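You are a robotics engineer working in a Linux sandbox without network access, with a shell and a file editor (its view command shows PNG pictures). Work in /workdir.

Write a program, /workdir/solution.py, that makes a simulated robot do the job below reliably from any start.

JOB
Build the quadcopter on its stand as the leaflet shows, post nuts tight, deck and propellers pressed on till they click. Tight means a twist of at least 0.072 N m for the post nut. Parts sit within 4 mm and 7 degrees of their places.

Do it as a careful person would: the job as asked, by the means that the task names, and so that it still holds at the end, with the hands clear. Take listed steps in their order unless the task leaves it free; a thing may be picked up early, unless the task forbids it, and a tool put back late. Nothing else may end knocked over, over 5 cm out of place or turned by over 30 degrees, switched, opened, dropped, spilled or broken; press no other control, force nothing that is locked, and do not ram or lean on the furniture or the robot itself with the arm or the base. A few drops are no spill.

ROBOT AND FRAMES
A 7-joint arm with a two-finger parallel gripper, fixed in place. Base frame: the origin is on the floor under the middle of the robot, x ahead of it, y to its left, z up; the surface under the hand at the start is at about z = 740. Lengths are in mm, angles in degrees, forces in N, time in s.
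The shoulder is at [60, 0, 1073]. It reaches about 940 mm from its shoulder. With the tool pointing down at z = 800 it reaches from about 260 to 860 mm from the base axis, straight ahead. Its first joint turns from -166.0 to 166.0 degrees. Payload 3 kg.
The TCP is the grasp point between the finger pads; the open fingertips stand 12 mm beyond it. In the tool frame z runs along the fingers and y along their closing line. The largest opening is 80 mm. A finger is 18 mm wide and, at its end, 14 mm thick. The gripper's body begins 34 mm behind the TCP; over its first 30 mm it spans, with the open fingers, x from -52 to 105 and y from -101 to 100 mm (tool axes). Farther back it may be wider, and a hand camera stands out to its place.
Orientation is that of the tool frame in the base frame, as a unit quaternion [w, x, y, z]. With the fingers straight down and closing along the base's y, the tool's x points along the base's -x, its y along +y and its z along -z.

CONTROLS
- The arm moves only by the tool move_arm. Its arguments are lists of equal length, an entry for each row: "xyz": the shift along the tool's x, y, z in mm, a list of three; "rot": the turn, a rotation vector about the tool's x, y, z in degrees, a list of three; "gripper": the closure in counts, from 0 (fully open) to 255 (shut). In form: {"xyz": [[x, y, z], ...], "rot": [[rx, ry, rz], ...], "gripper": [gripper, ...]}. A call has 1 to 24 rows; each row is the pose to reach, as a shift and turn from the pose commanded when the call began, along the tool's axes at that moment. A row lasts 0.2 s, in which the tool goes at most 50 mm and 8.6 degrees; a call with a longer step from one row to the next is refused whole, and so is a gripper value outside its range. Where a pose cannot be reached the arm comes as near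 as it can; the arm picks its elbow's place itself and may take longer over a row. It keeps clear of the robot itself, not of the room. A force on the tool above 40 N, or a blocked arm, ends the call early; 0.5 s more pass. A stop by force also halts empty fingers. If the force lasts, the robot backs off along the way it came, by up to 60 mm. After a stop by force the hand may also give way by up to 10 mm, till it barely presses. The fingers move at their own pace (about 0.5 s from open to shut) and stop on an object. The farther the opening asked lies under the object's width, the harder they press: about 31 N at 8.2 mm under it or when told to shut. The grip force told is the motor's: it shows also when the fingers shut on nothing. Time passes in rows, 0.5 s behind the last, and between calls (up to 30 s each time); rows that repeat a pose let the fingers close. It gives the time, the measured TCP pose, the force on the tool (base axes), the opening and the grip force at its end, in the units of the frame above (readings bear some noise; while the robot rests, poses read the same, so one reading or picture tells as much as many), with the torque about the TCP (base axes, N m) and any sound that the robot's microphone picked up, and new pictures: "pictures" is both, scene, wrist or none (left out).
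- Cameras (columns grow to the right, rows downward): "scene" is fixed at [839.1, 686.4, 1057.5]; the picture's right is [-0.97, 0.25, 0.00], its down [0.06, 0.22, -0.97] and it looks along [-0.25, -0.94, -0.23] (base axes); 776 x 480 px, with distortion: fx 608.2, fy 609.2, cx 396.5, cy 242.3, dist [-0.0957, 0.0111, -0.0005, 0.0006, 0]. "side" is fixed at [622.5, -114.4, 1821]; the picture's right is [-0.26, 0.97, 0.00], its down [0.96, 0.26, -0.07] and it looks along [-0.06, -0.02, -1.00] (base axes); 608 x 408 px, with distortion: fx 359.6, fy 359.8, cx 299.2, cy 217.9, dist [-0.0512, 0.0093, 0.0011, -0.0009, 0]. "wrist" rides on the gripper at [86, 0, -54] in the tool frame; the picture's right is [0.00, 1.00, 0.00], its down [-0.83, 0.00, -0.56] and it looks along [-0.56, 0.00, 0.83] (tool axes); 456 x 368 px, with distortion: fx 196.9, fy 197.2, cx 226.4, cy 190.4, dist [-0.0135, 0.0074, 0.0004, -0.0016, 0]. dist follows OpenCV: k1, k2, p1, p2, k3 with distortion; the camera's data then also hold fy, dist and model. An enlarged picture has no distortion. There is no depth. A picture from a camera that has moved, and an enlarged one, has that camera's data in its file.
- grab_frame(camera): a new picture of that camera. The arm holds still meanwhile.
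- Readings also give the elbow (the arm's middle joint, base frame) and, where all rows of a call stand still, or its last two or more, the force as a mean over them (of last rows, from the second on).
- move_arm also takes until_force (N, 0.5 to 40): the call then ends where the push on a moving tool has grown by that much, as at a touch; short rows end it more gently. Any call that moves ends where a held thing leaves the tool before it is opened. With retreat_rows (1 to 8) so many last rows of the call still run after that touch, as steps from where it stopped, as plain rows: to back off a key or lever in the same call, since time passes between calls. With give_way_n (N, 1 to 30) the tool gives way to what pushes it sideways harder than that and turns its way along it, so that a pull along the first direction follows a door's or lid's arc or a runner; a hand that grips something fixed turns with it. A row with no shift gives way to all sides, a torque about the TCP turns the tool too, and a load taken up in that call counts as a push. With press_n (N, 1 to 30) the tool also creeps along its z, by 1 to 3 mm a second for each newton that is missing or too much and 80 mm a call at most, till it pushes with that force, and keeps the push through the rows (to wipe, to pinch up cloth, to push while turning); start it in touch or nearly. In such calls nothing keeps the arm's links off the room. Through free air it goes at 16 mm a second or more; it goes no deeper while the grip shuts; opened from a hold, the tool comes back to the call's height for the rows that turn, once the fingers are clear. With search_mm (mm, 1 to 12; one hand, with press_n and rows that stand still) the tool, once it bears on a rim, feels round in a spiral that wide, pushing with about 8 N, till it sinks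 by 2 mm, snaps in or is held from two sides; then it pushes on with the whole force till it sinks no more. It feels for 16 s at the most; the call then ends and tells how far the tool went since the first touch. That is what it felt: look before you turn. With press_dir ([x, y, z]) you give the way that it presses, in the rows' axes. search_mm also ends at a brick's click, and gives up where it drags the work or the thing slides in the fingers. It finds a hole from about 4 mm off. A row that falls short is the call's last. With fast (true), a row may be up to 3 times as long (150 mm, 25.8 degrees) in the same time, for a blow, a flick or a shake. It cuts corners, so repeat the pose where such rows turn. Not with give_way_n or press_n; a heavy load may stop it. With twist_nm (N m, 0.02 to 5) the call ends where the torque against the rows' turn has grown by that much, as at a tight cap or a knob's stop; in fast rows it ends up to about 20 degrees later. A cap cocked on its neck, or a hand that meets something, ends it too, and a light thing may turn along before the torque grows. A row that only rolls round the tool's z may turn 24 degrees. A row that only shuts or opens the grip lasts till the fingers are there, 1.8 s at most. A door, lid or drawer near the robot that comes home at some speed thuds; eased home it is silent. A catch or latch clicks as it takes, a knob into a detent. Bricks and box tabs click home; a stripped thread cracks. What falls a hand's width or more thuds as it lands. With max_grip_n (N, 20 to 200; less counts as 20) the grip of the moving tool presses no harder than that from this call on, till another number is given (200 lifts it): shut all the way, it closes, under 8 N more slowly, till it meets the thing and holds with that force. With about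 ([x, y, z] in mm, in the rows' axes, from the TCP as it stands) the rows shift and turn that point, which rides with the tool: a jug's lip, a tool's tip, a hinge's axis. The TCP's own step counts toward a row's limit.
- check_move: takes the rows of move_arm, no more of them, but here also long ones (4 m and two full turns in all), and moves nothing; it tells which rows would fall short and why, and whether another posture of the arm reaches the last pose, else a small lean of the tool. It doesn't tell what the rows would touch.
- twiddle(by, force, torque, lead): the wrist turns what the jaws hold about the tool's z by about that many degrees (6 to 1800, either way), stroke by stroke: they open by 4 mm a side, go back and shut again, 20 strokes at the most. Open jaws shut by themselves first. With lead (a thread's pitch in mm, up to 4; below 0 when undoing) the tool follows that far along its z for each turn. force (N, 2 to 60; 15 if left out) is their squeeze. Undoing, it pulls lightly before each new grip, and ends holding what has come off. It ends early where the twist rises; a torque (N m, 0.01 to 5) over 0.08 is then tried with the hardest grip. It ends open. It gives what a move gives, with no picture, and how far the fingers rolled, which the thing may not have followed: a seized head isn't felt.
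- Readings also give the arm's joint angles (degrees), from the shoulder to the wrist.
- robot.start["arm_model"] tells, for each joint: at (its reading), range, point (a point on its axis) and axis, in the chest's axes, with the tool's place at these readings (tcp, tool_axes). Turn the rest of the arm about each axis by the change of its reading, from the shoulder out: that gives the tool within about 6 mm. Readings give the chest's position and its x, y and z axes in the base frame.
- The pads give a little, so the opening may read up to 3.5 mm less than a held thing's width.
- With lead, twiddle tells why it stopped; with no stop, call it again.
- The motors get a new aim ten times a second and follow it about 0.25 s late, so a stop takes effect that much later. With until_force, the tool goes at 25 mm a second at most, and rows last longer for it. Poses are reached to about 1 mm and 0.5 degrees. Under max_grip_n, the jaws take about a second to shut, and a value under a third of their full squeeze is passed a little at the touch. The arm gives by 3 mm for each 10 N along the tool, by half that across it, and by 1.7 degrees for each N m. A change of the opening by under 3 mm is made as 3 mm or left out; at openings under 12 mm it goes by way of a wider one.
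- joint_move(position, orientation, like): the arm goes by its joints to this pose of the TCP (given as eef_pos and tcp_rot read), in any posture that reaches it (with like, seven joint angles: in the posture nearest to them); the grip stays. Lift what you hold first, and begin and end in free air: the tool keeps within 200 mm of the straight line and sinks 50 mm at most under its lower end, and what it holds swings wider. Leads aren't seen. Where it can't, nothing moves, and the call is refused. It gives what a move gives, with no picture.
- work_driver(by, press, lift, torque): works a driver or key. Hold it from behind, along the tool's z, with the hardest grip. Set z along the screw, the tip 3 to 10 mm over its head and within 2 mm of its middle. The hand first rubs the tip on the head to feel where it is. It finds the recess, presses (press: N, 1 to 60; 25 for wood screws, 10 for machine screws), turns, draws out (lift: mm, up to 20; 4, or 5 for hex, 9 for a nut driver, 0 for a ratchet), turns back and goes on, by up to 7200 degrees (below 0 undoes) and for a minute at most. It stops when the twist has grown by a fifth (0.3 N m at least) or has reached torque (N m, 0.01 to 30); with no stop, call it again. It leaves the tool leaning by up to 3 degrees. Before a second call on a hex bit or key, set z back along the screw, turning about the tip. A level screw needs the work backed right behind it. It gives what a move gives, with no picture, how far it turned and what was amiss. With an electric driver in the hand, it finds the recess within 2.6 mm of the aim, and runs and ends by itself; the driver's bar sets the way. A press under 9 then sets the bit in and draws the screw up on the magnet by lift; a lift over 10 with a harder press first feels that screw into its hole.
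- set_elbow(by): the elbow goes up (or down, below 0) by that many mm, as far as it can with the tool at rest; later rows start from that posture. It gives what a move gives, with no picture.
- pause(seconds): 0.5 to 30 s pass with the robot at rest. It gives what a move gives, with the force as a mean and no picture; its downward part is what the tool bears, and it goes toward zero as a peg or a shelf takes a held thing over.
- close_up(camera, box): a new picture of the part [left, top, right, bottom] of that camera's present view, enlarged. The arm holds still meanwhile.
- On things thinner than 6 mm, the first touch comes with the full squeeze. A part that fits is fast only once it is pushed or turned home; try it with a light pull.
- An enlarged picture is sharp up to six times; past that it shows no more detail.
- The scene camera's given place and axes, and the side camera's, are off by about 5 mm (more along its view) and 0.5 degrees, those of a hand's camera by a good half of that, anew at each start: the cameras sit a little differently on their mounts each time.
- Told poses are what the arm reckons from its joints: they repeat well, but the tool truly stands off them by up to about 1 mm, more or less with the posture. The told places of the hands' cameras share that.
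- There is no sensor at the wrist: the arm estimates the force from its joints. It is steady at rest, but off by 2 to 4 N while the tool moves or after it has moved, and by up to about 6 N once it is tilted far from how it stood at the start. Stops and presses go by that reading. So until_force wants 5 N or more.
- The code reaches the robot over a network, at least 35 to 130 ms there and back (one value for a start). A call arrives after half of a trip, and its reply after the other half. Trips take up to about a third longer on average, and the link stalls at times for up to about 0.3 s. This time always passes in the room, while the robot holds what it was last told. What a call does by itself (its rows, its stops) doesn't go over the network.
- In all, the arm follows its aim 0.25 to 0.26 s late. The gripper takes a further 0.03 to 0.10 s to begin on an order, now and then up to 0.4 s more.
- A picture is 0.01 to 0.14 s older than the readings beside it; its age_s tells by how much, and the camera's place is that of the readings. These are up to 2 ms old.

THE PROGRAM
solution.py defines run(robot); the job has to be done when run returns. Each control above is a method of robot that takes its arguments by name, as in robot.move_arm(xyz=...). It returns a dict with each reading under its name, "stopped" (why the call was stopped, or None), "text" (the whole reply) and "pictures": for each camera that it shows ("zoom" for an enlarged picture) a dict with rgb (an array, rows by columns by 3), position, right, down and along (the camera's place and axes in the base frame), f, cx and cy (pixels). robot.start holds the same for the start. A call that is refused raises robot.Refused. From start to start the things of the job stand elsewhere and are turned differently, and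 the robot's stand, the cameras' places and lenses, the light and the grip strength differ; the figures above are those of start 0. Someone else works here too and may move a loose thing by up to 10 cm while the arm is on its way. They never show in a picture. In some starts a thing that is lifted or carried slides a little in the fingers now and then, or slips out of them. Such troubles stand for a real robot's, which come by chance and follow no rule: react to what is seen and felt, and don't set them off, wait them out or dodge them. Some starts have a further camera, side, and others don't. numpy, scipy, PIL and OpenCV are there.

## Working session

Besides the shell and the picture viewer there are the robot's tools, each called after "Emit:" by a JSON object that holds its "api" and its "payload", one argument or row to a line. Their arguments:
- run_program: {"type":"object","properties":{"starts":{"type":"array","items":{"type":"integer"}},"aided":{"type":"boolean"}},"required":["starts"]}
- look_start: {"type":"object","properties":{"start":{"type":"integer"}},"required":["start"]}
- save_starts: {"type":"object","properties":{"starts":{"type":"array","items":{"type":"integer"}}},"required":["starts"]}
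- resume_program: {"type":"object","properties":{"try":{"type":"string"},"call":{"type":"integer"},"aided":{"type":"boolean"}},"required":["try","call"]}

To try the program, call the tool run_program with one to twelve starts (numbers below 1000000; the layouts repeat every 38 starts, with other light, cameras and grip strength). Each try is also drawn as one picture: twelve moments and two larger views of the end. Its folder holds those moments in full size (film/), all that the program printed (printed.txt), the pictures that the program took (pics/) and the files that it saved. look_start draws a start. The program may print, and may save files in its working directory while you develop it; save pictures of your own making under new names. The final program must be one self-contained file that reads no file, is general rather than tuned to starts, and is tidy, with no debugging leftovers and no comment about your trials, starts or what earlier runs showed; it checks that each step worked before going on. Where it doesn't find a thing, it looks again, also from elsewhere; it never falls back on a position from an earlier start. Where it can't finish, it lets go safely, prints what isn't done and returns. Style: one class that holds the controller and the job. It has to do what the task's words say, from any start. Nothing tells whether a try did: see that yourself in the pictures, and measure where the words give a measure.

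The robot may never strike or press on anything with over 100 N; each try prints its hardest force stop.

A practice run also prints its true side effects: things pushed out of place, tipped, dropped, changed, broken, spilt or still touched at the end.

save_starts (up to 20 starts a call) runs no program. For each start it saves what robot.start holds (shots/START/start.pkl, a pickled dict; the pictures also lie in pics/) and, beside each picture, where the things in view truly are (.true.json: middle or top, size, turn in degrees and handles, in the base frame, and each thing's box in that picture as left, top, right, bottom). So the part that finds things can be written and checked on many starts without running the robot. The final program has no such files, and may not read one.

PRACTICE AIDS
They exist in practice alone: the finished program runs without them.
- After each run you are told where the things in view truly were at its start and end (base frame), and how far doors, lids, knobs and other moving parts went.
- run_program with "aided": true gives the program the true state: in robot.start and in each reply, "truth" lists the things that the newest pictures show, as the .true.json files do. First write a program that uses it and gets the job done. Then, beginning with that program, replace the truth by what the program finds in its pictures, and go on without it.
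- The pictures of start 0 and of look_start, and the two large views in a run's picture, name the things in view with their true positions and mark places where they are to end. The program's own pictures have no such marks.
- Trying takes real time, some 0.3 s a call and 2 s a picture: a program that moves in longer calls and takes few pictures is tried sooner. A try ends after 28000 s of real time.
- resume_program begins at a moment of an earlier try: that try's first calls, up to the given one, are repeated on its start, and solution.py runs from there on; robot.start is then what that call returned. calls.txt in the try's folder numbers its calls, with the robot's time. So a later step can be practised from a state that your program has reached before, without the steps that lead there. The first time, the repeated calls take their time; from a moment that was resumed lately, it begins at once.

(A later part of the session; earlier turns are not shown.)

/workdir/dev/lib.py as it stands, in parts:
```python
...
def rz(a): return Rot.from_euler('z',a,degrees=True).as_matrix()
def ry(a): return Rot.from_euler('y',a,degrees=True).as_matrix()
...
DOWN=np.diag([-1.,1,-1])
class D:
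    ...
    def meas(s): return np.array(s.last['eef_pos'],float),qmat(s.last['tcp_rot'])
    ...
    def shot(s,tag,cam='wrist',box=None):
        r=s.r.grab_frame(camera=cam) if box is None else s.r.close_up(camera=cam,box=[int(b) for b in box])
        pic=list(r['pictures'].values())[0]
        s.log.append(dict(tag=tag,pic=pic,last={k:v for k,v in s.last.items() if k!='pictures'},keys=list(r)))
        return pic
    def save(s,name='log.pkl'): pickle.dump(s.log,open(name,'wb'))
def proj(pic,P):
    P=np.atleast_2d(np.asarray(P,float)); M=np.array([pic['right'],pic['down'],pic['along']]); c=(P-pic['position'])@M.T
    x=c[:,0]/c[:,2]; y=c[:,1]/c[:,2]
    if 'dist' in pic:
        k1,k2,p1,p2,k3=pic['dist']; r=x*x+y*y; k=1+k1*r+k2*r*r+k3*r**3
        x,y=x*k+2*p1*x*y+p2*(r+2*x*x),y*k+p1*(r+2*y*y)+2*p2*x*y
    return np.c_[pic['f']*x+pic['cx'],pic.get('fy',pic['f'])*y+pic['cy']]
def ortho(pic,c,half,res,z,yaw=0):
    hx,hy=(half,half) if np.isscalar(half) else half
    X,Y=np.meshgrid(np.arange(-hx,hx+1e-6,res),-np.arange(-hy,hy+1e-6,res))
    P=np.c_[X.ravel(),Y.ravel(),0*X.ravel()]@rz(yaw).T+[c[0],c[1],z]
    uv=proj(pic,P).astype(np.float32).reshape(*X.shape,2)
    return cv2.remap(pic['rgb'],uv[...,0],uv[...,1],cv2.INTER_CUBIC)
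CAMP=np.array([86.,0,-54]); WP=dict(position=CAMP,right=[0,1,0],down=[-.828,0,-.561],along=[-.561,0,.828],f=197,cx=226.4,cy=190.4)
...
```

Emit:
{"api": "run_program", "payload": {
  "starts": [7]
}}

```text
start 7: the program ran to its end; ended at 110 s after 140 calls; force stops 0; side effects: none; picture: runs/004_start7/film.png
truly, at the start (base frame, mm): frame plate middle [356.0, 478.0, 749.0], turned 111.0 degrees; red motor arm middle [568.0, 679.0, 755.0], turned -177.0 degrees; red motor arm middle [297.0, 627.0, 755.0], turned 94.0 degrees; black motor arm middle [380.0, 636.0, 755.0], turned -109.0 degrees; black motor arm middle [605.0, 542.0, 755.0], turned 72.0 degrees; power board middle [508.0, 157.0, 752.0], turned -92.0 degrees; autopilot board middle [513.0, 65.0, 753.0], turned 0.0 degrees; flight camera middle [619.0, 334.0, 751.0], turned -110.0 degrees; small battery middle [718.0, -22.0, 753.0], turned 69.0 degrees; post nut middle [323.0, 259.0, 747.0], turned -145.0 degrees; post nut middle [620.0, 52.0, 747.0], turned 171.0 degrees; post nut middle [601.0, 234.0, 747.0], turned -43.0 degrees; post nut middle [568.0, 323.0, 747.0], turned -73.0 degrees; battery deck middle [502.0, -27.0, 748.0], turned -174.0 degrees; orange propeller middle [570.0, 13.0, 747.0], turned -91.0 degrees; white propeller middle [358.0, -15.0, 747.0], turned 46.0 degrees
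truly, at the end (base frame, mm): frame plate middle [356.0, 478.0, 749.0], turned 111.0 degrees; red motor arm middle [568.0, 679.0, 755.0], turned -177.0 degrees; red motor arm middle [297.0, 627.0, 755.0], turned 94.0 degrees; black motor arm middle [380.0, 636.0, 755.0], turned -109.0 degrees; black motor arm middle [605.0, 542.0, 755.0], turned 72.0 degrees; power board middle [508.0, 157.0, 752.0], turned -92.0 degrees; autopilot board middle [513.0, 65.0, 753.0], turned 0.0 degrees; flight camera middle [619.0, 334.0, 751.0], turned -110.0 degrees; small battery middle [718.0, -22.0, 753.0], turned 69.0 degrees; post nut middle [323.0, 259.0, 747.0], turned -145.0 degrees; post nut middle [620.0, 52.0, 747.0], turned 171.0 degrees; post nut middle [601.0, 234.0, 747.0], turned -43.0 degrees; post nut middle [568.0, 323.0, 747.0], turned -73.0 degrees; battery deck middle [502.0, -27.0, 748.0], turned -174.0 degrees; orange propeller middle [570.0, 13.0, 747.0], turned -91.0 degrees; white propeller middle [358.0, -15.0, 747.0], turned 46.0 degrees
.31 -111.06] q [13.5, 80.4, 96.8, 74.5, -83.1, 97.1, -208.1] F [-0.5, -1.0, -1.4] w 80.1
go [443.2 104.  847.1] err [-10.55 518.8  154.33] [-1.93  0.48 61.84] q [13.6, 81.5, 98.0, 74.7, -84.5, 98.0, -208.9] F [-0.7, -0.9, -0.8] w 80.1
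go [429.  118.2 847.1] err [  3.5  504.85 154.33] [ -2.21  -1.33 151.83] q [13.6, 81.5, 98.0, 74.7, -84.4, 98.0, -208.9] F [-0.3, -0.9, -1.0] w 80.1
go [429. 190. 883.] err [ 17.6 405.3 132.4] [ -2.33  -1.44 151.89] q [10.0, 86.9, 105.8, 78.8, -90.6, 104.2, -209.0] F [-1.5, -0.4, -0.7] w 80.1
go [429. 190. 900.] err [ 18.4 404.6 126.3] [ -2.22  -1.33 152.4 ] q [10.0, 84.3, 104.5, 77.9, -88.0, 103.6, -208.8] F [-1.0, -0.5, -1.3] w 80.1
go [331.1 247.4 847.1] err [230.78 342.6  127.53] [  1.17   2.58 152.63] q [15.4, 82.4, 94.2, 56.3, -85.9, 95.6, -79.9] F [-0.9, 0.6, -0.4] w 80.1
go [334.6 267.1 847.1] err [232.5  304.68 127.63] [ -2.51   1.18 152.05] q [11.2, 83.6, 96.3, 61.4, -87.3, 96.5, -169.7] F [-0.8, -1.9, -0.9] w 80.1
go [314.9 270.6 847.1] err [260.32 302.1  127.23] [   2.38    1.81 -155.2 ] q [12.6, 83.4, 95.9, 58.4, -87.3, 96.4, -208.6] F [-1.1, -2.0, -0.5] w 80.1
go [273.7 329.4 883. ] err [314.63 171.35 124.9 ] [   2.37    1.81 -155.04] q [-1.2, 82.4, 99.8, 73.2, -85.4, 99.4, -207.0] F [-1.7, -1.1, -0.9] w 80.1
go [273.7 329.4 900. ] err [313.53 171.55 124.7 ] [   2.38    1.81 -155.2 ] q [-0.7, 80.9, 100.2, 72.1, -84.2, 100.3, -207.3] F [-0.5, -0.8, -0.5] w 80.1
go [632.3 329.2 851.1] err [-370.2   323.24  126.13] [  -0.68   -2.94 -154.95] q [17.9, 78.8, 93.8, 89.5, -80.2, 92.2, -26.9] F [-0.8, -0.7, -0.2] w 80.1
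go [623.8 347.3 851.1] err [-361.44  284.6   125.03] [   2.75   -0.6  -155.52] q [14.3, 81.3, 96.4, 94.5, -82.1, 94.1, -116.0] F [-2.0, -0.3, -0.4] w 80.1
go [648.4 414.8 887. ] err [-436.51  164.99  122.9 ] [   2.88   -0.51 -155.15] q [8.1, 80.6, 101.9, 107.9, -79.0, 96.8, -107.6] F [-0.5, 0.0, -1.0] w 80.1
go [648.4 414.8 900. ] err [-436.41  164.89  123.  ] [   2.75   -0.6  -155.26] q [8.4, 79.5, 102.8, 106.9, -77.6, 97.7, -108.0] F [-0.3, -1.6, -0.6] w 80.1
go [731.2 -27.1 853.1] err [-469.81  800.77  156.73] [ -0.6    2.85 154.28] q [59.4, 77.9, 88.1, 26.5, -83.5, 97.9, -98.5] F [0.5, -1.8, -0.8] w 80.1
go [723.1  -8.8 853.1] err [-447.37  769.79  156.23] [ -2.72  -0.52 154.36] q [49.1, 77.7, 89.9, 41.2, -82.3, 97.2, -183.8] F [-1.0, -2.0, 0.8] w 80.1
go [748.8  58.3 889. ] err [-468.02  630.21  153.8 ] [ -3.06  -0.57 154.19] q [27.2, 76.1, 97.1, 72.7, -79.8, 98.8, -173.2] F [-0.5, 0.2, -0.6] w 80.1
```

```bash
cd /workdir; head -24 runs/004_start7/printed.txt | cut -c1-170
```

```text
go [453.8 334.  959.7] err [ 0.27 -0.26  0.28] [ 0.22 -0.29  0.05] q [27.4, 3.6, 12.9, 132.0, -1.5, 44.9, 111.4] F [-1.2, 0.0, 0.0] w 80.1
go [450.5 331.2 959.7] err [ 0.4  -0.27  0.48] [-0.11  0.03 -0.2 ] q [26.0, 2.7, 14.2, 133.2, -0.9, 44.1, 70.7] F [-2.4, 0.1, -1.2] w 80.1
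go [449.7 328.  959.7] err [-0.25 -0.6   0.08] [-0.23  0.    0.11] q [25.1, 2.3, 14.9, 133.8, -0.6, 43.9, 40.6] F [-0.1, 0.7, -0.5] w 80.1
go [451.5 323.5 959.7] err [ 0.29 -0.41 -0.32] [ 0.21  0.09 -0.28] q [23.8, 2.2, 15.8, 134.0, -1.1, 44.0, -5.0] F [-1.3, -0.9, -0.1] w 80.1
go [456.  321.7 959.7] err [ 0.6  -0.65  0.58] [ 0.08  0.08 -0.24] q [22.4, 2.4, 16.6, 133.5, -1.2, 44.1, -50.3] F [-1.7, -0.2, 0.2] w 80.1
go [460.5 323.5 959.7] err [ 0.71 -0.61  0.08] [0.04 0.11 0.03] q [21.0, 3.3, 17.9, 132.6, -1.7, 44.3, -94.8] F [-1.7, -1.3, -0.1] w 80.1
go [462.3 328.  959.7] err [ 0.85 -0.3   0.28] [0.   0.23 0.11] q [19.5, 4.0, 19.7, 131.7, -2.1, 44.4, -139.3] F [-1.1, -0.6, 0.0] w 80.1
go [460.5 332.5 959.7] err [0.51 0.01 0.18] [ 0.    0.   -0.03] q [17.9, 4.3, 21.8, 131.4, -2.3, 44.7, -183.7] F [-1.0, -0.4, -0.1] w 80.1
go [393.7 328.  949.8] err [-0.06 -1.2   0.06] [-0.02  0.28  0.11] q [16.7, -7.5, 29.1, 150.6, -27.4, 24.1, -109.9] F [-1.8, 0.0, -0.3] w 80.1
go [456.  390.3 949.8] err [ 0.2  -0.24  0.06] [ 0.05 -0.04  0.17] q [22.0, 20.1, 28.8, 111.1, -23.7, 69.1, -27.2] F [-0.8, -2.0, 0.4] w 80.1
go [518.3 328.  949.8] err [0.06 0.   0.46] [0.11 0.04 0.02] q [16.4, 20.8, 17.5, 108.0, 5.1, 69.0, 31.1] F [-0.1, -0.9, 0.3] w 80.1
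go [381.7 328.  945.5] err [ 0.57 -0.2   0.1 ] [-0.23 -0.04  0.04] q [22.2, -7.7, 24.6, 151.8, -28.7, 23.9, 72.1] F [-1.3, -1.5, -1.0] w 80.1
go [381.7 328.  945.5] err [ 0.67 -0.1   0.2 ] [-0.23  0.08  0.04] q [22.3, -7.7, 24.5, 151.7, -28.3, 24.0, 71.8] F [-1.5, -1.5, -0.8] w 80.1
go [366.8 468.9 845.1] err [ 0.06 -0.1   0.33] [ 0.28 -0.23  0.13] q [29.7, 25.5, 26.4, 124.2, -20.0, 34.6, 110.6] F [-2.4, 1.2, 0.0] w 80.1
go [369.2 483.1 845.1] err [ 0.89 -0.07  0.53] [ 0.13 -0.09 -0.09] q [21.2, 30.0, 35.8, 121.0, -29.0, 37.5, 55.8] F [-1.1, -1.8, -0.4] w 80.1
go [350.9 491.2 845.1] err [ 0.57 -0.21  0.53] [ 0.28 -0.19 -0.35] q [7.8, 38.2, 51.9, 120.1, -45.0, 43.4, -22.5] F [-1.6, -0.5, -1.0] w 80.1
go [342.8 472.9 845.1] err [ 0.41 -0.13  0.33] [ 0.13 -0.09 -0.09] q [-4.1, 46.6, 64.0, 122.7, -57.9, 50.2, -104.9] F [-1.5, -0.4, 0.1] w 80.1
go [275.7 447.2 881. ] err [ 0.09 -0.78 -0.3 ] [0.09 0.13 0.13] q [-12.4, 39.6, 75.1, 134.3, -54.7, 48.9, -99.6] F [-1.3, -1.0, -0.2] w 80.1
go [275.7 447.2 900. ] err [ 0.99 -0.68  0.4 ] [0.11 0.02 0.13] q [-15.3, 38.6, 79.0, 134.2, -52.1, 50.8, -101.2] F [-1.1, -0.4, -0.9] w 80.1
go [311.1 628.  850.1] err [-10.12 -52.29  14.33] [ 0.23  0.13 47.07] q [3.8, 83.6, 85.8, 104.7, -84.7, 84.4, -208.9] F [-0.8, -1.6, -2.1] w 80.1
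go [296.  641.1 850.1] err [  5.59 -65.52  14.53] [9.0000e-02 3.2000e-01 1.3718e+02] q [3.7, 83.6, 85.8, 104.6, -84.7, 84.4, -208.9] F [-0.9, -0.9, -1.6] w 80.1
go [282.9 626.  850.1] err [ 18.62 -50.41  14.53] [   0.15   -0.28 -132.82] q [3.7, 83.6, 85.8, 104.7, -84.7, 84.4, -209.0] F [-0.8, -1.0, -1.6] w 80.1
go [211.2 621.  886. ] err [ 95.29 -50.2  -18.4 ] [   0.15   -0.14 -132.46] q [2.5, 91.8, 91.3, 105.2, -91.2, 91.7, -208.8] F [-0.9, -0.4, -0.3] w 80.1
go [211.2 621.  900. ] err [ 94.79 -50.4  -18.3 ] [  -0.14   -0.15 -132.46] q [2.6, 88.2, 90.8, 105.2, -88.1, 90.4, -208.7] F [-1.0, -0.1, -1.4] w 80.1
```

```bash
cd /workdir
cat >> dev/lib.py <<'EOF'
class K:
    def __init__(s,start):
        m=start['arm_model']; s.at=np.array(m['at']); s.rng=np.array(m['range']); s.pt=np.array(m['point']); s.ax=np.array(m['axis']); s.ax/=np.linalg.norm(s.ax,axis=1)[:,None]
        s.c=np.array(start['chest position']); s.tcp=np.array(m['tcp']); s.R0=Rot.from_matrix(np.array(m['tool_axes']).T).as_matrix()
    def fk(s,q):
        Rs=Rot.from_rotvec(s.ax*(np.array(q)-s.at)[:,None],degrees=True).as_matrix(); R=np.eye(3); t=s.c.copy(); P=[];A=[]
        for i in range(7):
            P.append(R@s.pt[i]+t); A.append(R@s.ax[i]); t=t+R@(s.pt[i]-Rs[i]@s.pt[i]); R=R@Rs[i]
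        return R@s.tcp+t,R@s.R0,np.array(P),np.array(A)
    def ik(s,p,R):
        az=np.degrees(np.arctan2(p[1],p[0]-60)); yaw=np.degrees(np.arctan2(-R[0,1],R[1,1]))
        q=np.array([az,20,0,110,0,50,(az-yaw+225)%360-225.]); fr=[0,1,3,4,5,6]
        for i in range(40):
            pp,RR,P,A=s.fk(q); e=np.r_[p-pp,300*Rot.from_matrix(R@RR.T).as_rotvec()]
            if np.linalg.norm(e)<.05: break
            J=np.c_[np.cross(A,pp-P),300*A].T[:,fr]; dq=np.degrees(np.linalg.solve(J.T@J+100*np.eye(6),J.T@e)); q[fr]+=dq*min(1,25/abs(dq).max())
        q[6]=(q[6]+225)%360-225
        return q,np.linalg.norm(e)<1 and np.all(q>s.rng[:,0]) and np.all(q<s.rng[:,1])
def quat(R): x,y,z,w=Rot.from_matrix(R).as_quat(); return [w,x,y,z]
def jgo(d,p,R):
    if not hasattr(d,'k'): d.k=K(d.r.start)
    q,ok=d.k.ik(np.array(p),R)
    if not ok: print('no ik',np.round(p),np.round(q)); return False
    try: d.last=d.r.joint_move(position=list(map(float,p)),orientation=quat(R),like=q.tolist())
    except d.r.Refused as e: print('refused',e); return False
    d.p,d.R=d.meas(); print('jgo',np.round(q,1),d.last['joint angles'],np.round(d.p-p,1),d.last['clock'],d.last['stopped']); return True
def jview(d,tag,P,yaw,dist,size,off=34,tilt=0):
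    R=rz(yaw)@DOWN@ry(tilt); t=CAMP+dist*np.array([-np.sin(np.radians(off)),0,np.cos(np.radians(off))])
    p=np.array(P)-R@t
    if not jgo(d,p,R): return None
    u,v=proj(WP,t)[0]; h=max(197*size/2/dist/np.cos(np.radians(off-34))**1.5,30.5); w=h*456/373
    u=np.clip(u,w,456-w); v=np.clip(v,h,368-h)
    return d.shot(tag,box=[u-w,v-h,u+w,v+h])
EOF
cat > solution.py <<'EOF'
import sys,os,time
sys.path.insert(0,'/workdir/dev')
from lib import *
def run(robot):
    d=D(robot)
    for tag,P,size,yaws in [('armr',(297,627,750),140,(4,94,184)),('armb',(380,636,750),140,(-19,71,161)),
        ('power',(508,157,752),80,(-2,88,178)),('auto',(513,65,753),80,(0,90,180)),('deck',(502,-27,748),100,(-84,6,96,186)),('prop',(429,104,747),140,(0,90)),('nut',(323,259,747),50,(-55,35,125)),
        ('cam',(619,334,751),50,(-20,70)),('bat',(718,-22,753),80,(-21,69))]:
        for yaw in yaws:
            if jview(d,tag,P,yaw,170,size,off=25) is not None and size>100:
                u,v=proj(d.log[-1]['pic']|dict(f=197,cx=226.4,cy=190.4),P)[0]
                for du,dv in ([(-40,0),(0,0),(40,0)] if yaw in (4,184,-19,161,0) else [(0,-35),(0,0),(0,30)]):
                    d.shot(tag+'c',box=[u+du-38,v+dv-31,u+du+38,v+dv+31])
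        jview(d,tag+'top',P,yaws[-1],190,size,off=0)
    d.save()
EOF
```

```text
(no output)
```

Emit:
{"api": "run_program", "payload": {
  "starts": [7]
}}

```text
start 7: the program ran to its end; ended at 102 s after 92 calls; force stops 0; side effects: none; picture: runs/005_start7/film.png
truly, at the start (base frame, mm): frame plate middle [356.0, 478.0, 749.0], turned 111.0 degrees; red motor arm middle [568.0, 679.0, 755.0], turned -177.0 degrees; red motor arm middle [297.0, 627.0, 755.0], turned 94.0 degrees; black motor arm middle [380.0, 636.0, 755.0], turned -109.0 degrees; black motor arm middle [605.0, 542.0, 755.0], turned 72.0 degrees; power board middle [508.0, 157.0, 752.0], turned -92.0 degrees; autopilot board middle [513.0, 65.0, 753.0], turned 0.0 degrees; flight camera middle [619.0, 334.0, 751.0], turned -110.0 degrees; small battery middle [718.0, -22.0, 753.0], turned 69.0 degrees; post nut middle [323.0, 259.0, 747.0], turned -145.0 degrees; post nut middle [620.0, 52.0, 747.0], turned 171.0 degrees; post nut middle [601.0, 234.0, 747.0], turned -43.0 degrees; post nut middle [568.0, 323.0, 747.0], turned -73.0 degrees; battery deck middle [502.0, -27.0, 748.0], turned -174.0 degrees; orange propeller middle [570.0, 13.0, 747.0], turned -91.0 degrees; white propeller middle [358.0, -15.0, 747.0], turned 46.0 degrees
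truly, at the end (base frame, mm): frame plate middle [356.0, 478.0, 749.0], turned 111.0 degrees; red motor arm middle [568.0, 679.0, 755.0], turned -177.0 degrees; red motor arm middle [297.0, 627.0, 755.0], turned 94.0 degrees; black motor arm middle [380.0, 636.0, 755.0], turned -109.0 degrees; black motor arm middle [605.0, 542.0, 755.0], turned 72.0 degrees; power board middle [508.0, 157.0, 752.0], turned -92.0 degrees; autopilot board middle [513.0, 65.0, 753.0], turned 0.0 degrees; flight camera middle [619.0, 334.0, 751.0], turned -110.0 degrees; small battery middle [718.0, -22.0, 753.0], turned 69.0 degrees; post nut middle [323.0, 259.0, 747.0], turned -145.0 degrees; post nut middle [620.0, 52.0, 747.0], turned 171.0 degrees; post nut middle [601.0, 234.0, 747.0], turned -43.0 degrees; post nut middle [568.0, 323.0, 747.0], turned -73.0 degrees; battery deck middle [502.0, -27.0, 748.0], turned -174.0 degrees; orange propeller middle [570.0, 13.0, 747.0], turned -91.0 degrees; white propeller middle [358.0, -15.0, 747.0], turned 46.0 degrees
 None
jgo [  9.9   9.3   0.  145.3  -0.   25.4 -80.1] [5.7, 9.4, 4.0, 145.2, -1.2, 25.4, -79.3] [ 0.3 -0.2 -0.3] 43.1 None
jgo [   8.4    7.3    0.   148.3   -0.    24.4 -171.6] [4.5, 7.4, 3.7, 148.3, -0.9, 24.2, -170.8] [ 0.4  0.  -0.1] 46.2 None
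jgo [  10.1   -8.7    0.   161.1   -0.    27.7 -169.9] [10.8, -8.8, -0.8, 161.3, -0.1, 27.3, -169.8] [-0.2  0.3 -0.3] 47.5 None
jgo [ -5.3   8.4   0.  148.   -0.   23.7  78.7] [-2.7, 8.3, -2.5, 147.8, 1.1, 24.1, 77.8] [ 0.1 -0.5  0.4] 54.2 None
jgo [ -3.2   9.7   0.  145.8  -0.   24.4  -9.2] [-3.0, 9.8, -0.2, 145.7, 0.6, 24.4, -9.7] [ 0.6  0.2 -0.2] 57.2 None
jgo [ -1.7   7.8   0.  148.8  -0.   23.4 -97.7] [-1.5, 7.8, -0.2, 148.9, 0.4, 23.2, -98.1] [-0.2 -0.1  0.1] 60.2 None
jgo [  -3.8    6.4    0.   151.    -0.    22.6 -189.8] [-6.8, 6.4, 2.9, 150.9, -0.9, 22.8, -189.3] [ 0.2  0.6 -0.4] 63.3 None
jgo [  -5.7  -10.1    0.   163.7   -0.    26.3 -191.7] [-7.6, -10.0, 2.0, 163.6, 0.8, 26.4, -192.4] [0.4 0.4 0.3] 64.7 None
jgo [ 15.2   2.7   0.  156.8  -0.   20.5  15.2] [4.2, 2.6, 10.7, 156.8, -0.8, 20.7, 15.4] [-0.1 -0.4  0.2] 70.4 None
jgo [ 17.8   1.5   0.  158.5  -0.   20.  -72.2] [2.4, 1.6, 15.0, 158.6, -1.3, 19.8, -71.5] [-0.1  0.  -0.2] 73.7 None
jgo [ 27.2  -1.4   0.  153.6  -0.   27.9 -62.8] [7.6, -1.5, 19.9, 153.6, 0.9, 27.8, -63.5] [ 0.   0.  -0.1] 75.7 None
jgo [ 42.4  -1.1   0.  162.2  -0.   18.9  97.4] [35.5, -1.1, 7.0, 162.0, 0.0, 19.3, 97.2] [-0.1  0.2  0.1] 80.3 None
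jgo [ 44.2   0.9   0.  159.3  -0.   19.8   9.2] [35.5, 1.1, 8.6, 159.1, -0.8, 20.1, 9.9] [ 0.2  0.4 -0.2] 83.3 None
jgo [ 46.7  -0.5   0.  161.3  -0.   19.2 -78.3] [35.4, -0.5, 11.4, 161.3, -0.4, 19.1, -77.8] [0.  0.5 0.1] 86.3 None
jgo [ 57.   -4.6   0.  157.6  -0.   27.  -68. ] [54.8, -4.5, 2.3, 157.5, -0.3, 27.0, -67.4] [-0.1  0.5 -0.3] 87.8 None
jgo [ 29.9  35.4   0.  101.7  -0.   42.9  49.9] [30.0, 35.3, -0.2, 101.9, 0.3, 42.7, 49.8] [-0.2 -1.  -0.6] 91.5 None
jgo [ 31.6  35.7   0.  101.2  -0.   43.2 -38.4] [29.8, 35.8, 2.0, 100.9, -1.5, 43.6, -37.4] [ 0.1 -0.2  0.1] 94.4 None
jgo [ 35.2  42.    0.   84.   -0.   54.  -34.8] [33.0, 42.1, 2.8, 83.8, -2.2, 54.5, -33.5] [-0.8 -0.  -0.3] 95.8 None
jgo [-2.3 36.9  0.  98.6 -0.  44.5 18.7] [-1.7, 36.9, -0.6, 98.6, 0.3, 44.5, 18.8] [-0.2 -0.1  0.6] 98.0 None
jgo [ -0.8  35.6   0.  100.9  -0.   43.5 -69.8] [-1.4, 35.5, 0.8, 101.1, -0.9, 43.2, -69.0] [-0.4  0.1 -0.2] 101.0 None
jgo [  4.8  36.6   0.   93.   -0.   50.4 -64.2] [3.2, 36.7, 2.0, 93.0, -1.7, 50.3, -63.3] [0.1 0.3 0.1] 102.2 None
```

```bash
cd /workdir; cat > dev/sheet.py <<'EOF'
import sys,pickle,cv2,numpy as np
def sheet(ims,cols=4,out='/tmp/a.png',labels=None,size=None):
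    ims=[np.ascontiguousarray(i if i.ndim==3 else np.dstack([i]*3)) for i in ims]
    if size: ims=[cv2.resize(i,(size,int(size*i.shape[0]/i.shape[1])),interpolation=cv2.INTER_AREA) for i in ims]
    h=max(i.shape[0] for i in ims); w=max(i.shape[1] for i in ims); rows=-(-len(ims)//cols)
    o=np.zeros((rows*h,cols*w,3),np.uint8)
    for k,i in enumerate(ims):
        y,x=k//cols*h,k%cols*w; o[y:y+i.shape[0],x:x+i.shape[1]]=i
        if labels: cv2.putText(o,str(labels[k]),(x+3,y+14),0,.5,(255,255,0),1)
    cv2.imwrite(out,o[:,:,::-1])
if __name__=='__main__':
    L=pickle.load(open(sys.argv[1],'rb')); sel=sys.argv[2].split(',')
    I=[i for i,l in enumerate(L) if l['tag'] in sel or str(i) in sel or sel==['all']]
    sheet([L[i]['pic']['rgb'] for i in I],int(sys.argv[3]) if len(sys.argv)>3 else 4,labels=[f"{i} {L[i]['tag']}" for i in I],size=int(sys.argv[4]) if len(sys.argv)>4 else None)
EOF
python3 -c "
import pickle
for r in ('004','005'): print([(i,l['tag']) for i,l in enumerate(pickle.load(open(f'runs/{r}_start7/log.pkl','rb')))][:37 if r=='004' else 99])" | tr -d "' "; python3 dev/sheet.py runs/004_start7/log.pkl 0,6,7,8,9,10,28,29,30,31,33,35
```

```text
[(0,stand),(1,standq),(2,standq),(3,standq),(4,standq),(5,stand),(6,stand),(7,standq),(8,standq),(9,standq),(10,standq),(11,stand),(12,stand),(13,standq),(14,standq),(15,standq),(16,standq),(17,stand),(18,stand),(19,standq),(20,standq),(21,standq),(22,standq),(23,stand),(24,stand),(25,stand),(26,stand),(27,stand),(28,plate),(29,platec),(30,plate),(31,platec),(32,plate),(33,platec),(34,plate),(35,platec),(36,platetop)]
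[(0,armr),(1,armrc),(2,armrc),(3,armrc),(4,armr),(5,armrc),(6,armrc),(7,armrc),(8,armr),(9,armrc),(10,armrc),(11,armrc),(12,armrtop),(13,armb),(14,armbc),(15,armbc),(16,armbc),(17,armb),(18,armbc),(19,armbc),(20,armbc),(21,armb),(22,armbc),(23,armbc),(24,armbc),(25,armbtop),(26,power),(27,power),(28,power),(29,powertop),(30,auto),(31,auto),(32,auto),(33,autotop),(34,deck),(35,deck),(36,deck),(37,deck),(38,decktop),(39,prop),(40,propc),(41,propc),(42,propc),(43,prop),(44,propc),(45,propc),(46,propc),(47,proptop),(48,nut),(49,nut),(50,nut),(51,nuttop),(52,cam),(53,cam),(54,camtop),(55,bat),(56,bat),(57,battop)]
```

View /tmp/a.png

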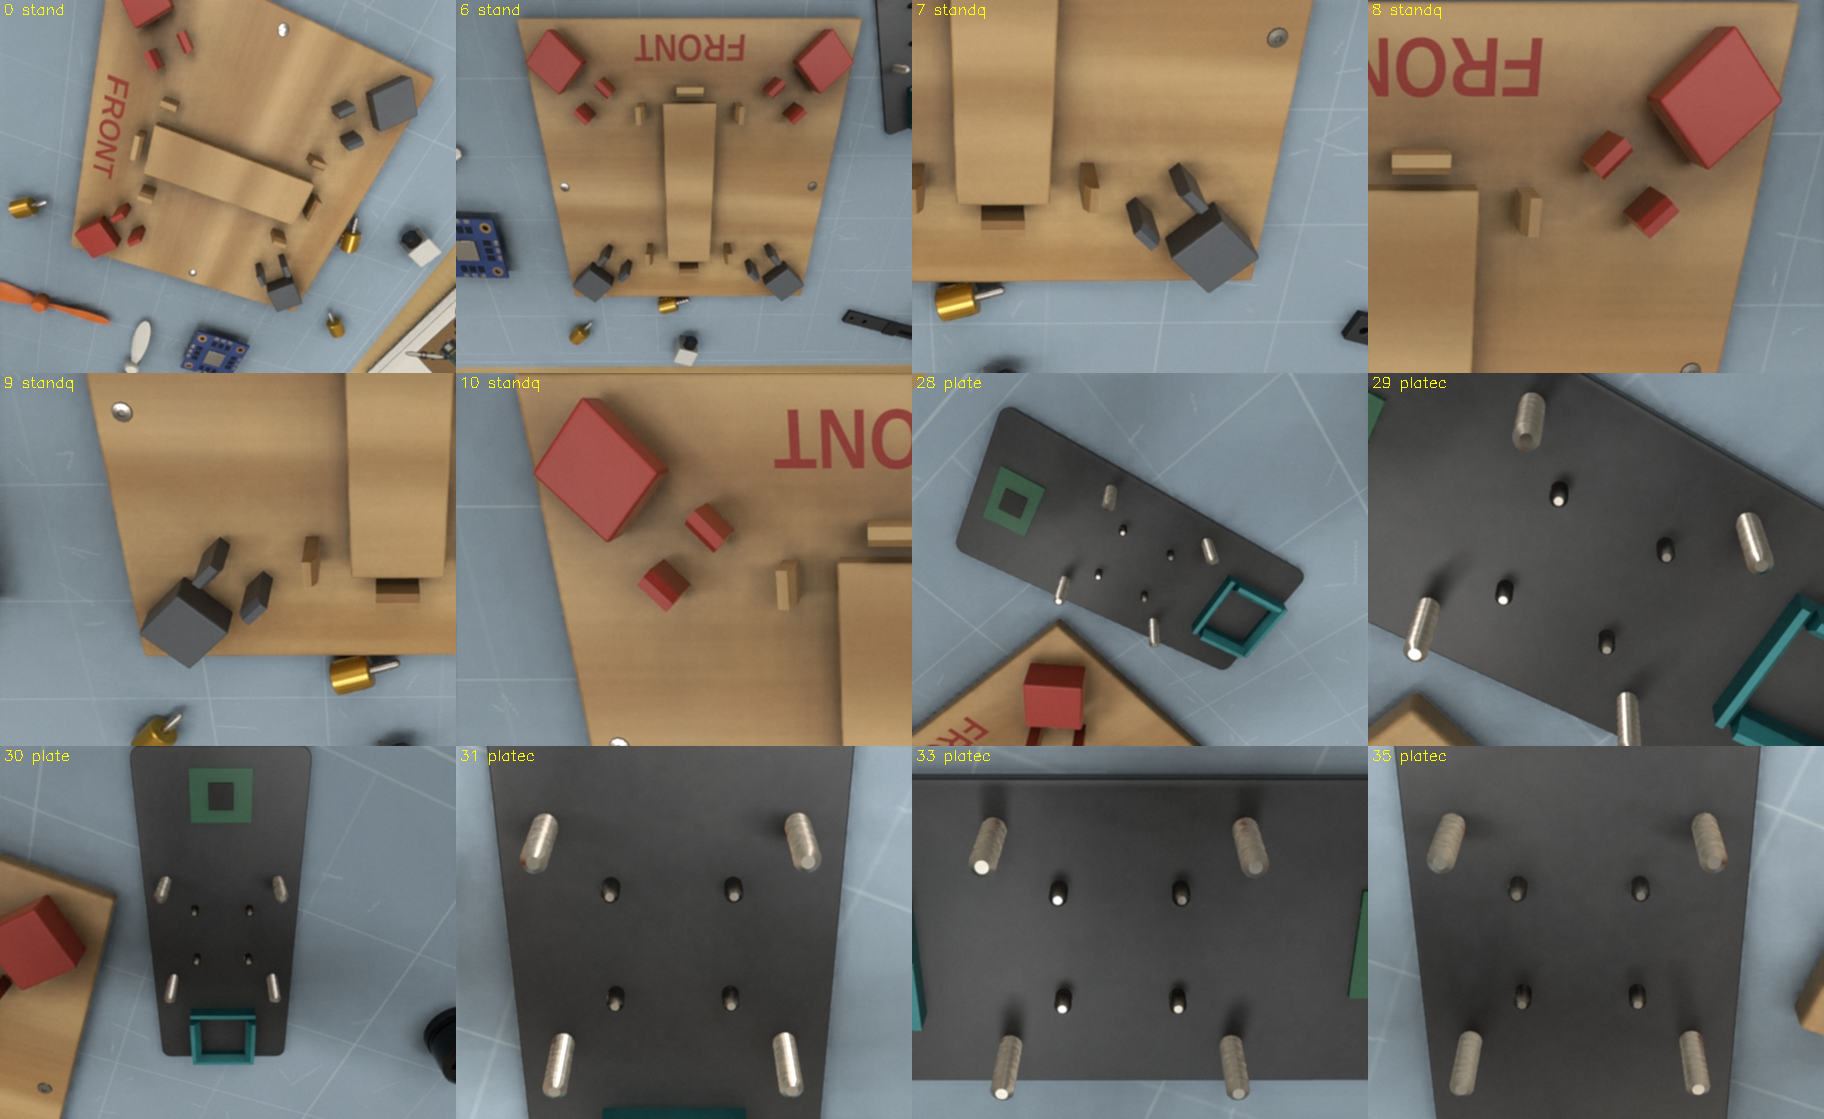

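```bash
cd /workdir; python3 dev/sheet.py runs/005_start7/log.pkl 0,1,3,4,13,26,30,34,35,39,41,49,48,52,53,55
```

```text
(no output)
```

View /tmp/a.png

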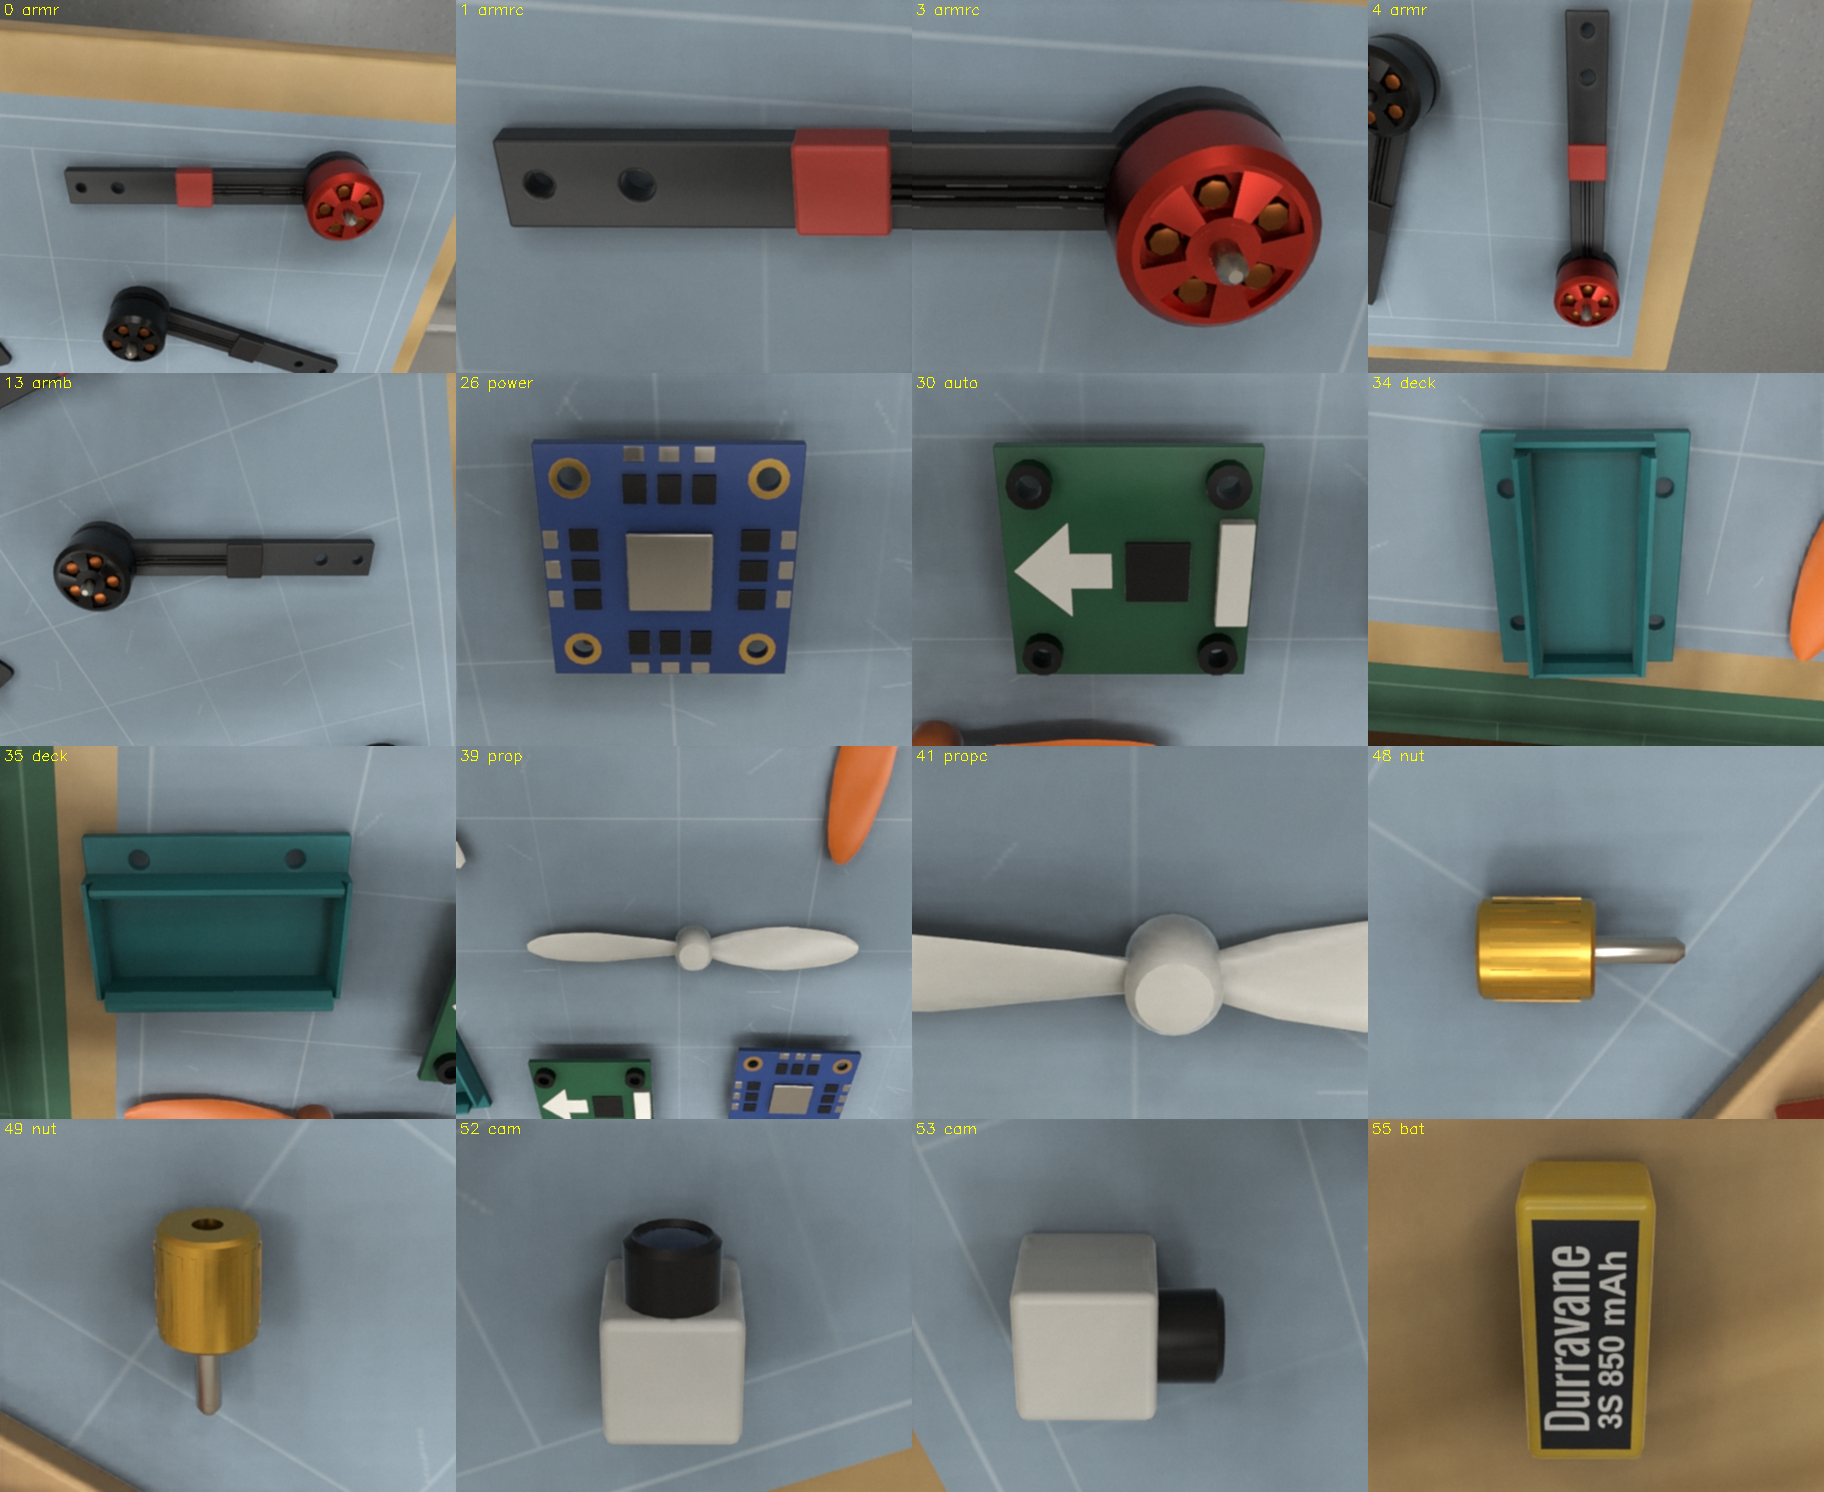

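```bash
cd /workdir; cat > dev/ba.py <<'EOF'
import sys; sys.path.insert(0,'/workdir/dev')
from lib import *
from scipy.optimize import least_squares
L=pickle.load(open('runs/004_start7/log.pkl','rb'))[:28]
def fix(pic,x):
    M=np.array([pic['right'],pic['down'],pic['along']]).T
    M2=M@Rot.from_rotvec(x[3:6],degrees=True).as_matrix()
    return pic|dict(position=pic['position']+M@x[:3],right=M2[:,0],down=M2[:,1],along=M2[:,2])
def back(pic,uv,z):
    M=np.array([pic['right'],pic['down'],pic['along']]).T
    d=np.c_[(uv[:,0]-pic['cx'])/pic['f'],(uv[:,1]-pic['cy'])/pic['f'],np.ones(len(uv))]@M.T
    return pic['position']+d*((z-pic['position'][2])/d[:,2])[:,None]
if __name__=='__main__':
    V=[l['pic'] for l in L]
    x=np.zeros(6); z=748
    # track flat features: FRONT text patch, screws, board corners
    for it in range(3):
        res=.25; obs=[]
        pts=[(370,328,30),(370,308,12),(370,348,12),(456,420,6),(456,236,6)]
        for j,(px,py,h) in enumerate(pts):
            ims={}
            for i,v in enumerate(V):
                vv=fix(v,x); uv=proj(vv,[px,py,z])[0]
                if 25<uv[0]<431 and 25<uv[1]<348: ims[i]=ortho(vv,(px,py),h+8,res,z).astype(np.float32)
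            r=6; T=ims[r][32:-32,32:-32] if j<3 else None
            for i,im in ims.items():
                if j<3:
                    g=lambda a:(a[...,0]-a[...,1])/(a.sum(2)+1)
                    c=cv2.matchTemplate(g(im),g(T),cv2.TM_CCOEFF_NORMED); _,m,_,(a,b)=cv2.minMaxLoc(c)
                    if m<.8 or min(a,b)==0 or max(a,b)>=c.shape[0]-1: continue
                    sp=lambda u:0.5*(u[0]-u[2])/(u[0]-2*u[1]+u[2])
                    P=[px+(a+sp(c[b,a-1:a+2])-32)*res,py-(b+sp(c[b-1:b+2,a])-32)*res,z]
                else:
                    m=(im[...,2]/(im[...,0]+1)>.72).astype(np.uint8); n,lab,st,ce=cv2.connectedComponentsWithStats(m)
                    k=[k for k in range(1,n) if 200<st[k,4]<900 and st[k,2]<40 and st[k,3]<40]
                    if not k: continue
                    P=[px+ce[k[0]][0]*res-h-8,py-(ce[k[0]][1]*res-h-8),z]
                obs.append((i,j,proj(fix(V[i],x),P)[0]))
        def f(p):
            X=p[6:].reshape(-1,3); W=[fix(v,p[:6]) for v in V]
            return np.concatenate([(back(W[i],uv[None],X[j,2])[0]-X[j])[:2] for i,j,uv in obs])
        s=least_squares(f,np.r_[x,np.array([[a,b,z] for a,b,_ in pts]).ravel()],loss='soft_l1',f_scale=.2)
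        x=s.x[:6]; X=s.x[6:].reshape(-1,3); z=X[:3,2].mean(); print(len(obs),np.round(x,2),np.round(X,2).tolist(),np.sqrt(np.mean(s.fun**2)))
    for (i,j,uv),r in zip(obs,s.fun.reshape(-1,2)):
        if j==0: print(i,np.round(r,2),end=' ')
    np.save('dev/x7.npy',x)
EOF
python3 dev/ba.py
```

```text
79 [ 1.900e-01 -1.302e+01  4.641e+01  3.000e-02  1.050e+00 -1.310e+00] [[384.12, 328.98, 749.94], [384.64, 312.57, 750.01], [383.64, 345.37, 750.05], [455.17, 411.04, 749.23], [459.61, 258.63, 748.86]] 0.2175209579969567Traceback (most recent call last):
  File "/workdir/dev/ba.py", line 25, in <module>
    r=6; T=ims[r][32:-32,32:-32] if j<3 else None
           ~~~^^^
KeyError: 6
```

```bash
cd /workdir; sed -i 's/for i,j,uv in obs\])$/for i,j,uv in obs]+[p[2:3]*1.])/; s/s.fun.reshape(-1,2)/s.fun[:-1].reshape(-1,2)/' dev/ba.py; python3 dev/ba.py; cat >> dev/lib.py <<'EOF'
def grid(im,half,res,step=10):
    im=im.copy(); hx,hy=(half,half) if np.isscalar(half) else half
    for v in range(-int(hx//step)*step,int(hx)+1,step):
        u=int(round((v+hx)/res)); im[:,u:u+1]=im[:,u:u+1]*.7+(76,76,0); cv2.putText(im,str(v),(u+1,10),0,.35,(255,255,0),1)
    for v in range(-int(hy//step)*step,int(hy)+1,step):
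        u=int(round((hy-v)/res)); im[u:u+1]=im[u:u+1]*.7+(76,76,0); cv2.putText(im,str(v),(1,u-1),0,.35,(255,255,0),1)
    return im
EOF
python3 - <<'EOF'
import sys; sys.path.insert(0,'dev')
from ba import *
from sheet import sheet
x=np.load('dev/x7.npy')
ims=[]
for i in (8,14,20):
    for z in (748,):
        pass
for i,z in ((8,750),(14,750),(20,750),(10,750),(16,750),(22,750)):
    sg=1 if i in (8,14,20) else -1
    ims.append(grid(ortho(fix(L[i]['pic'],x),(456-55,328+55*sg),55,.18,z,0),55,.18))
sheet(ims,3)
EOF
```

```text
79 [ 0.7  -1.34  0.01  0.08  1.   -1.45] [[368.55, 328.92, 747.81], [369.21, 308.98, 747.88], [367.93, 348.85, 747.94], [454.71, 428.81, 746.94], [460.37, 243.62, 746.63]] 0.23640160101520163
79 [-0.19 -1.67  0.01  0.02  1.22 -1.6 ] [[370.0, 327.59, 747.73], [370.14, 307.6, 747.82], [369.91, 347.59, 747.89], [454.3, 429.05, 746.95], [460.71, 243.68, 746.61]] 0.21918460246292754
77 [-0.18 -1.72  0.01  0.02  1.22 -1.59] [[370.0, 327.96, 747.74], [370.06, 307.97, 747.83], [370.0, 347.97, 747.9], [454.27, 428.98, 747.06], [460.7, 243.66, 746.63]] 0.2227239759759139
0 [0.13 0.08] 5 [-0.01 -0.15] 6 [0.   0.07] 11 [ 0.26 -0.28] 12 [0.1  0.12] 17 [-0.18  0.22] 18 [0.01 0.13] 20 [ 0.06 -0.12] 22 [ 0.1  -0.25] 23 [0.02 0.07] 24 [-0.12  0.02] 25 [-0.16  0.07] 26 [-0.14 -0.18] 27 [-0.04  0.03] 
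```

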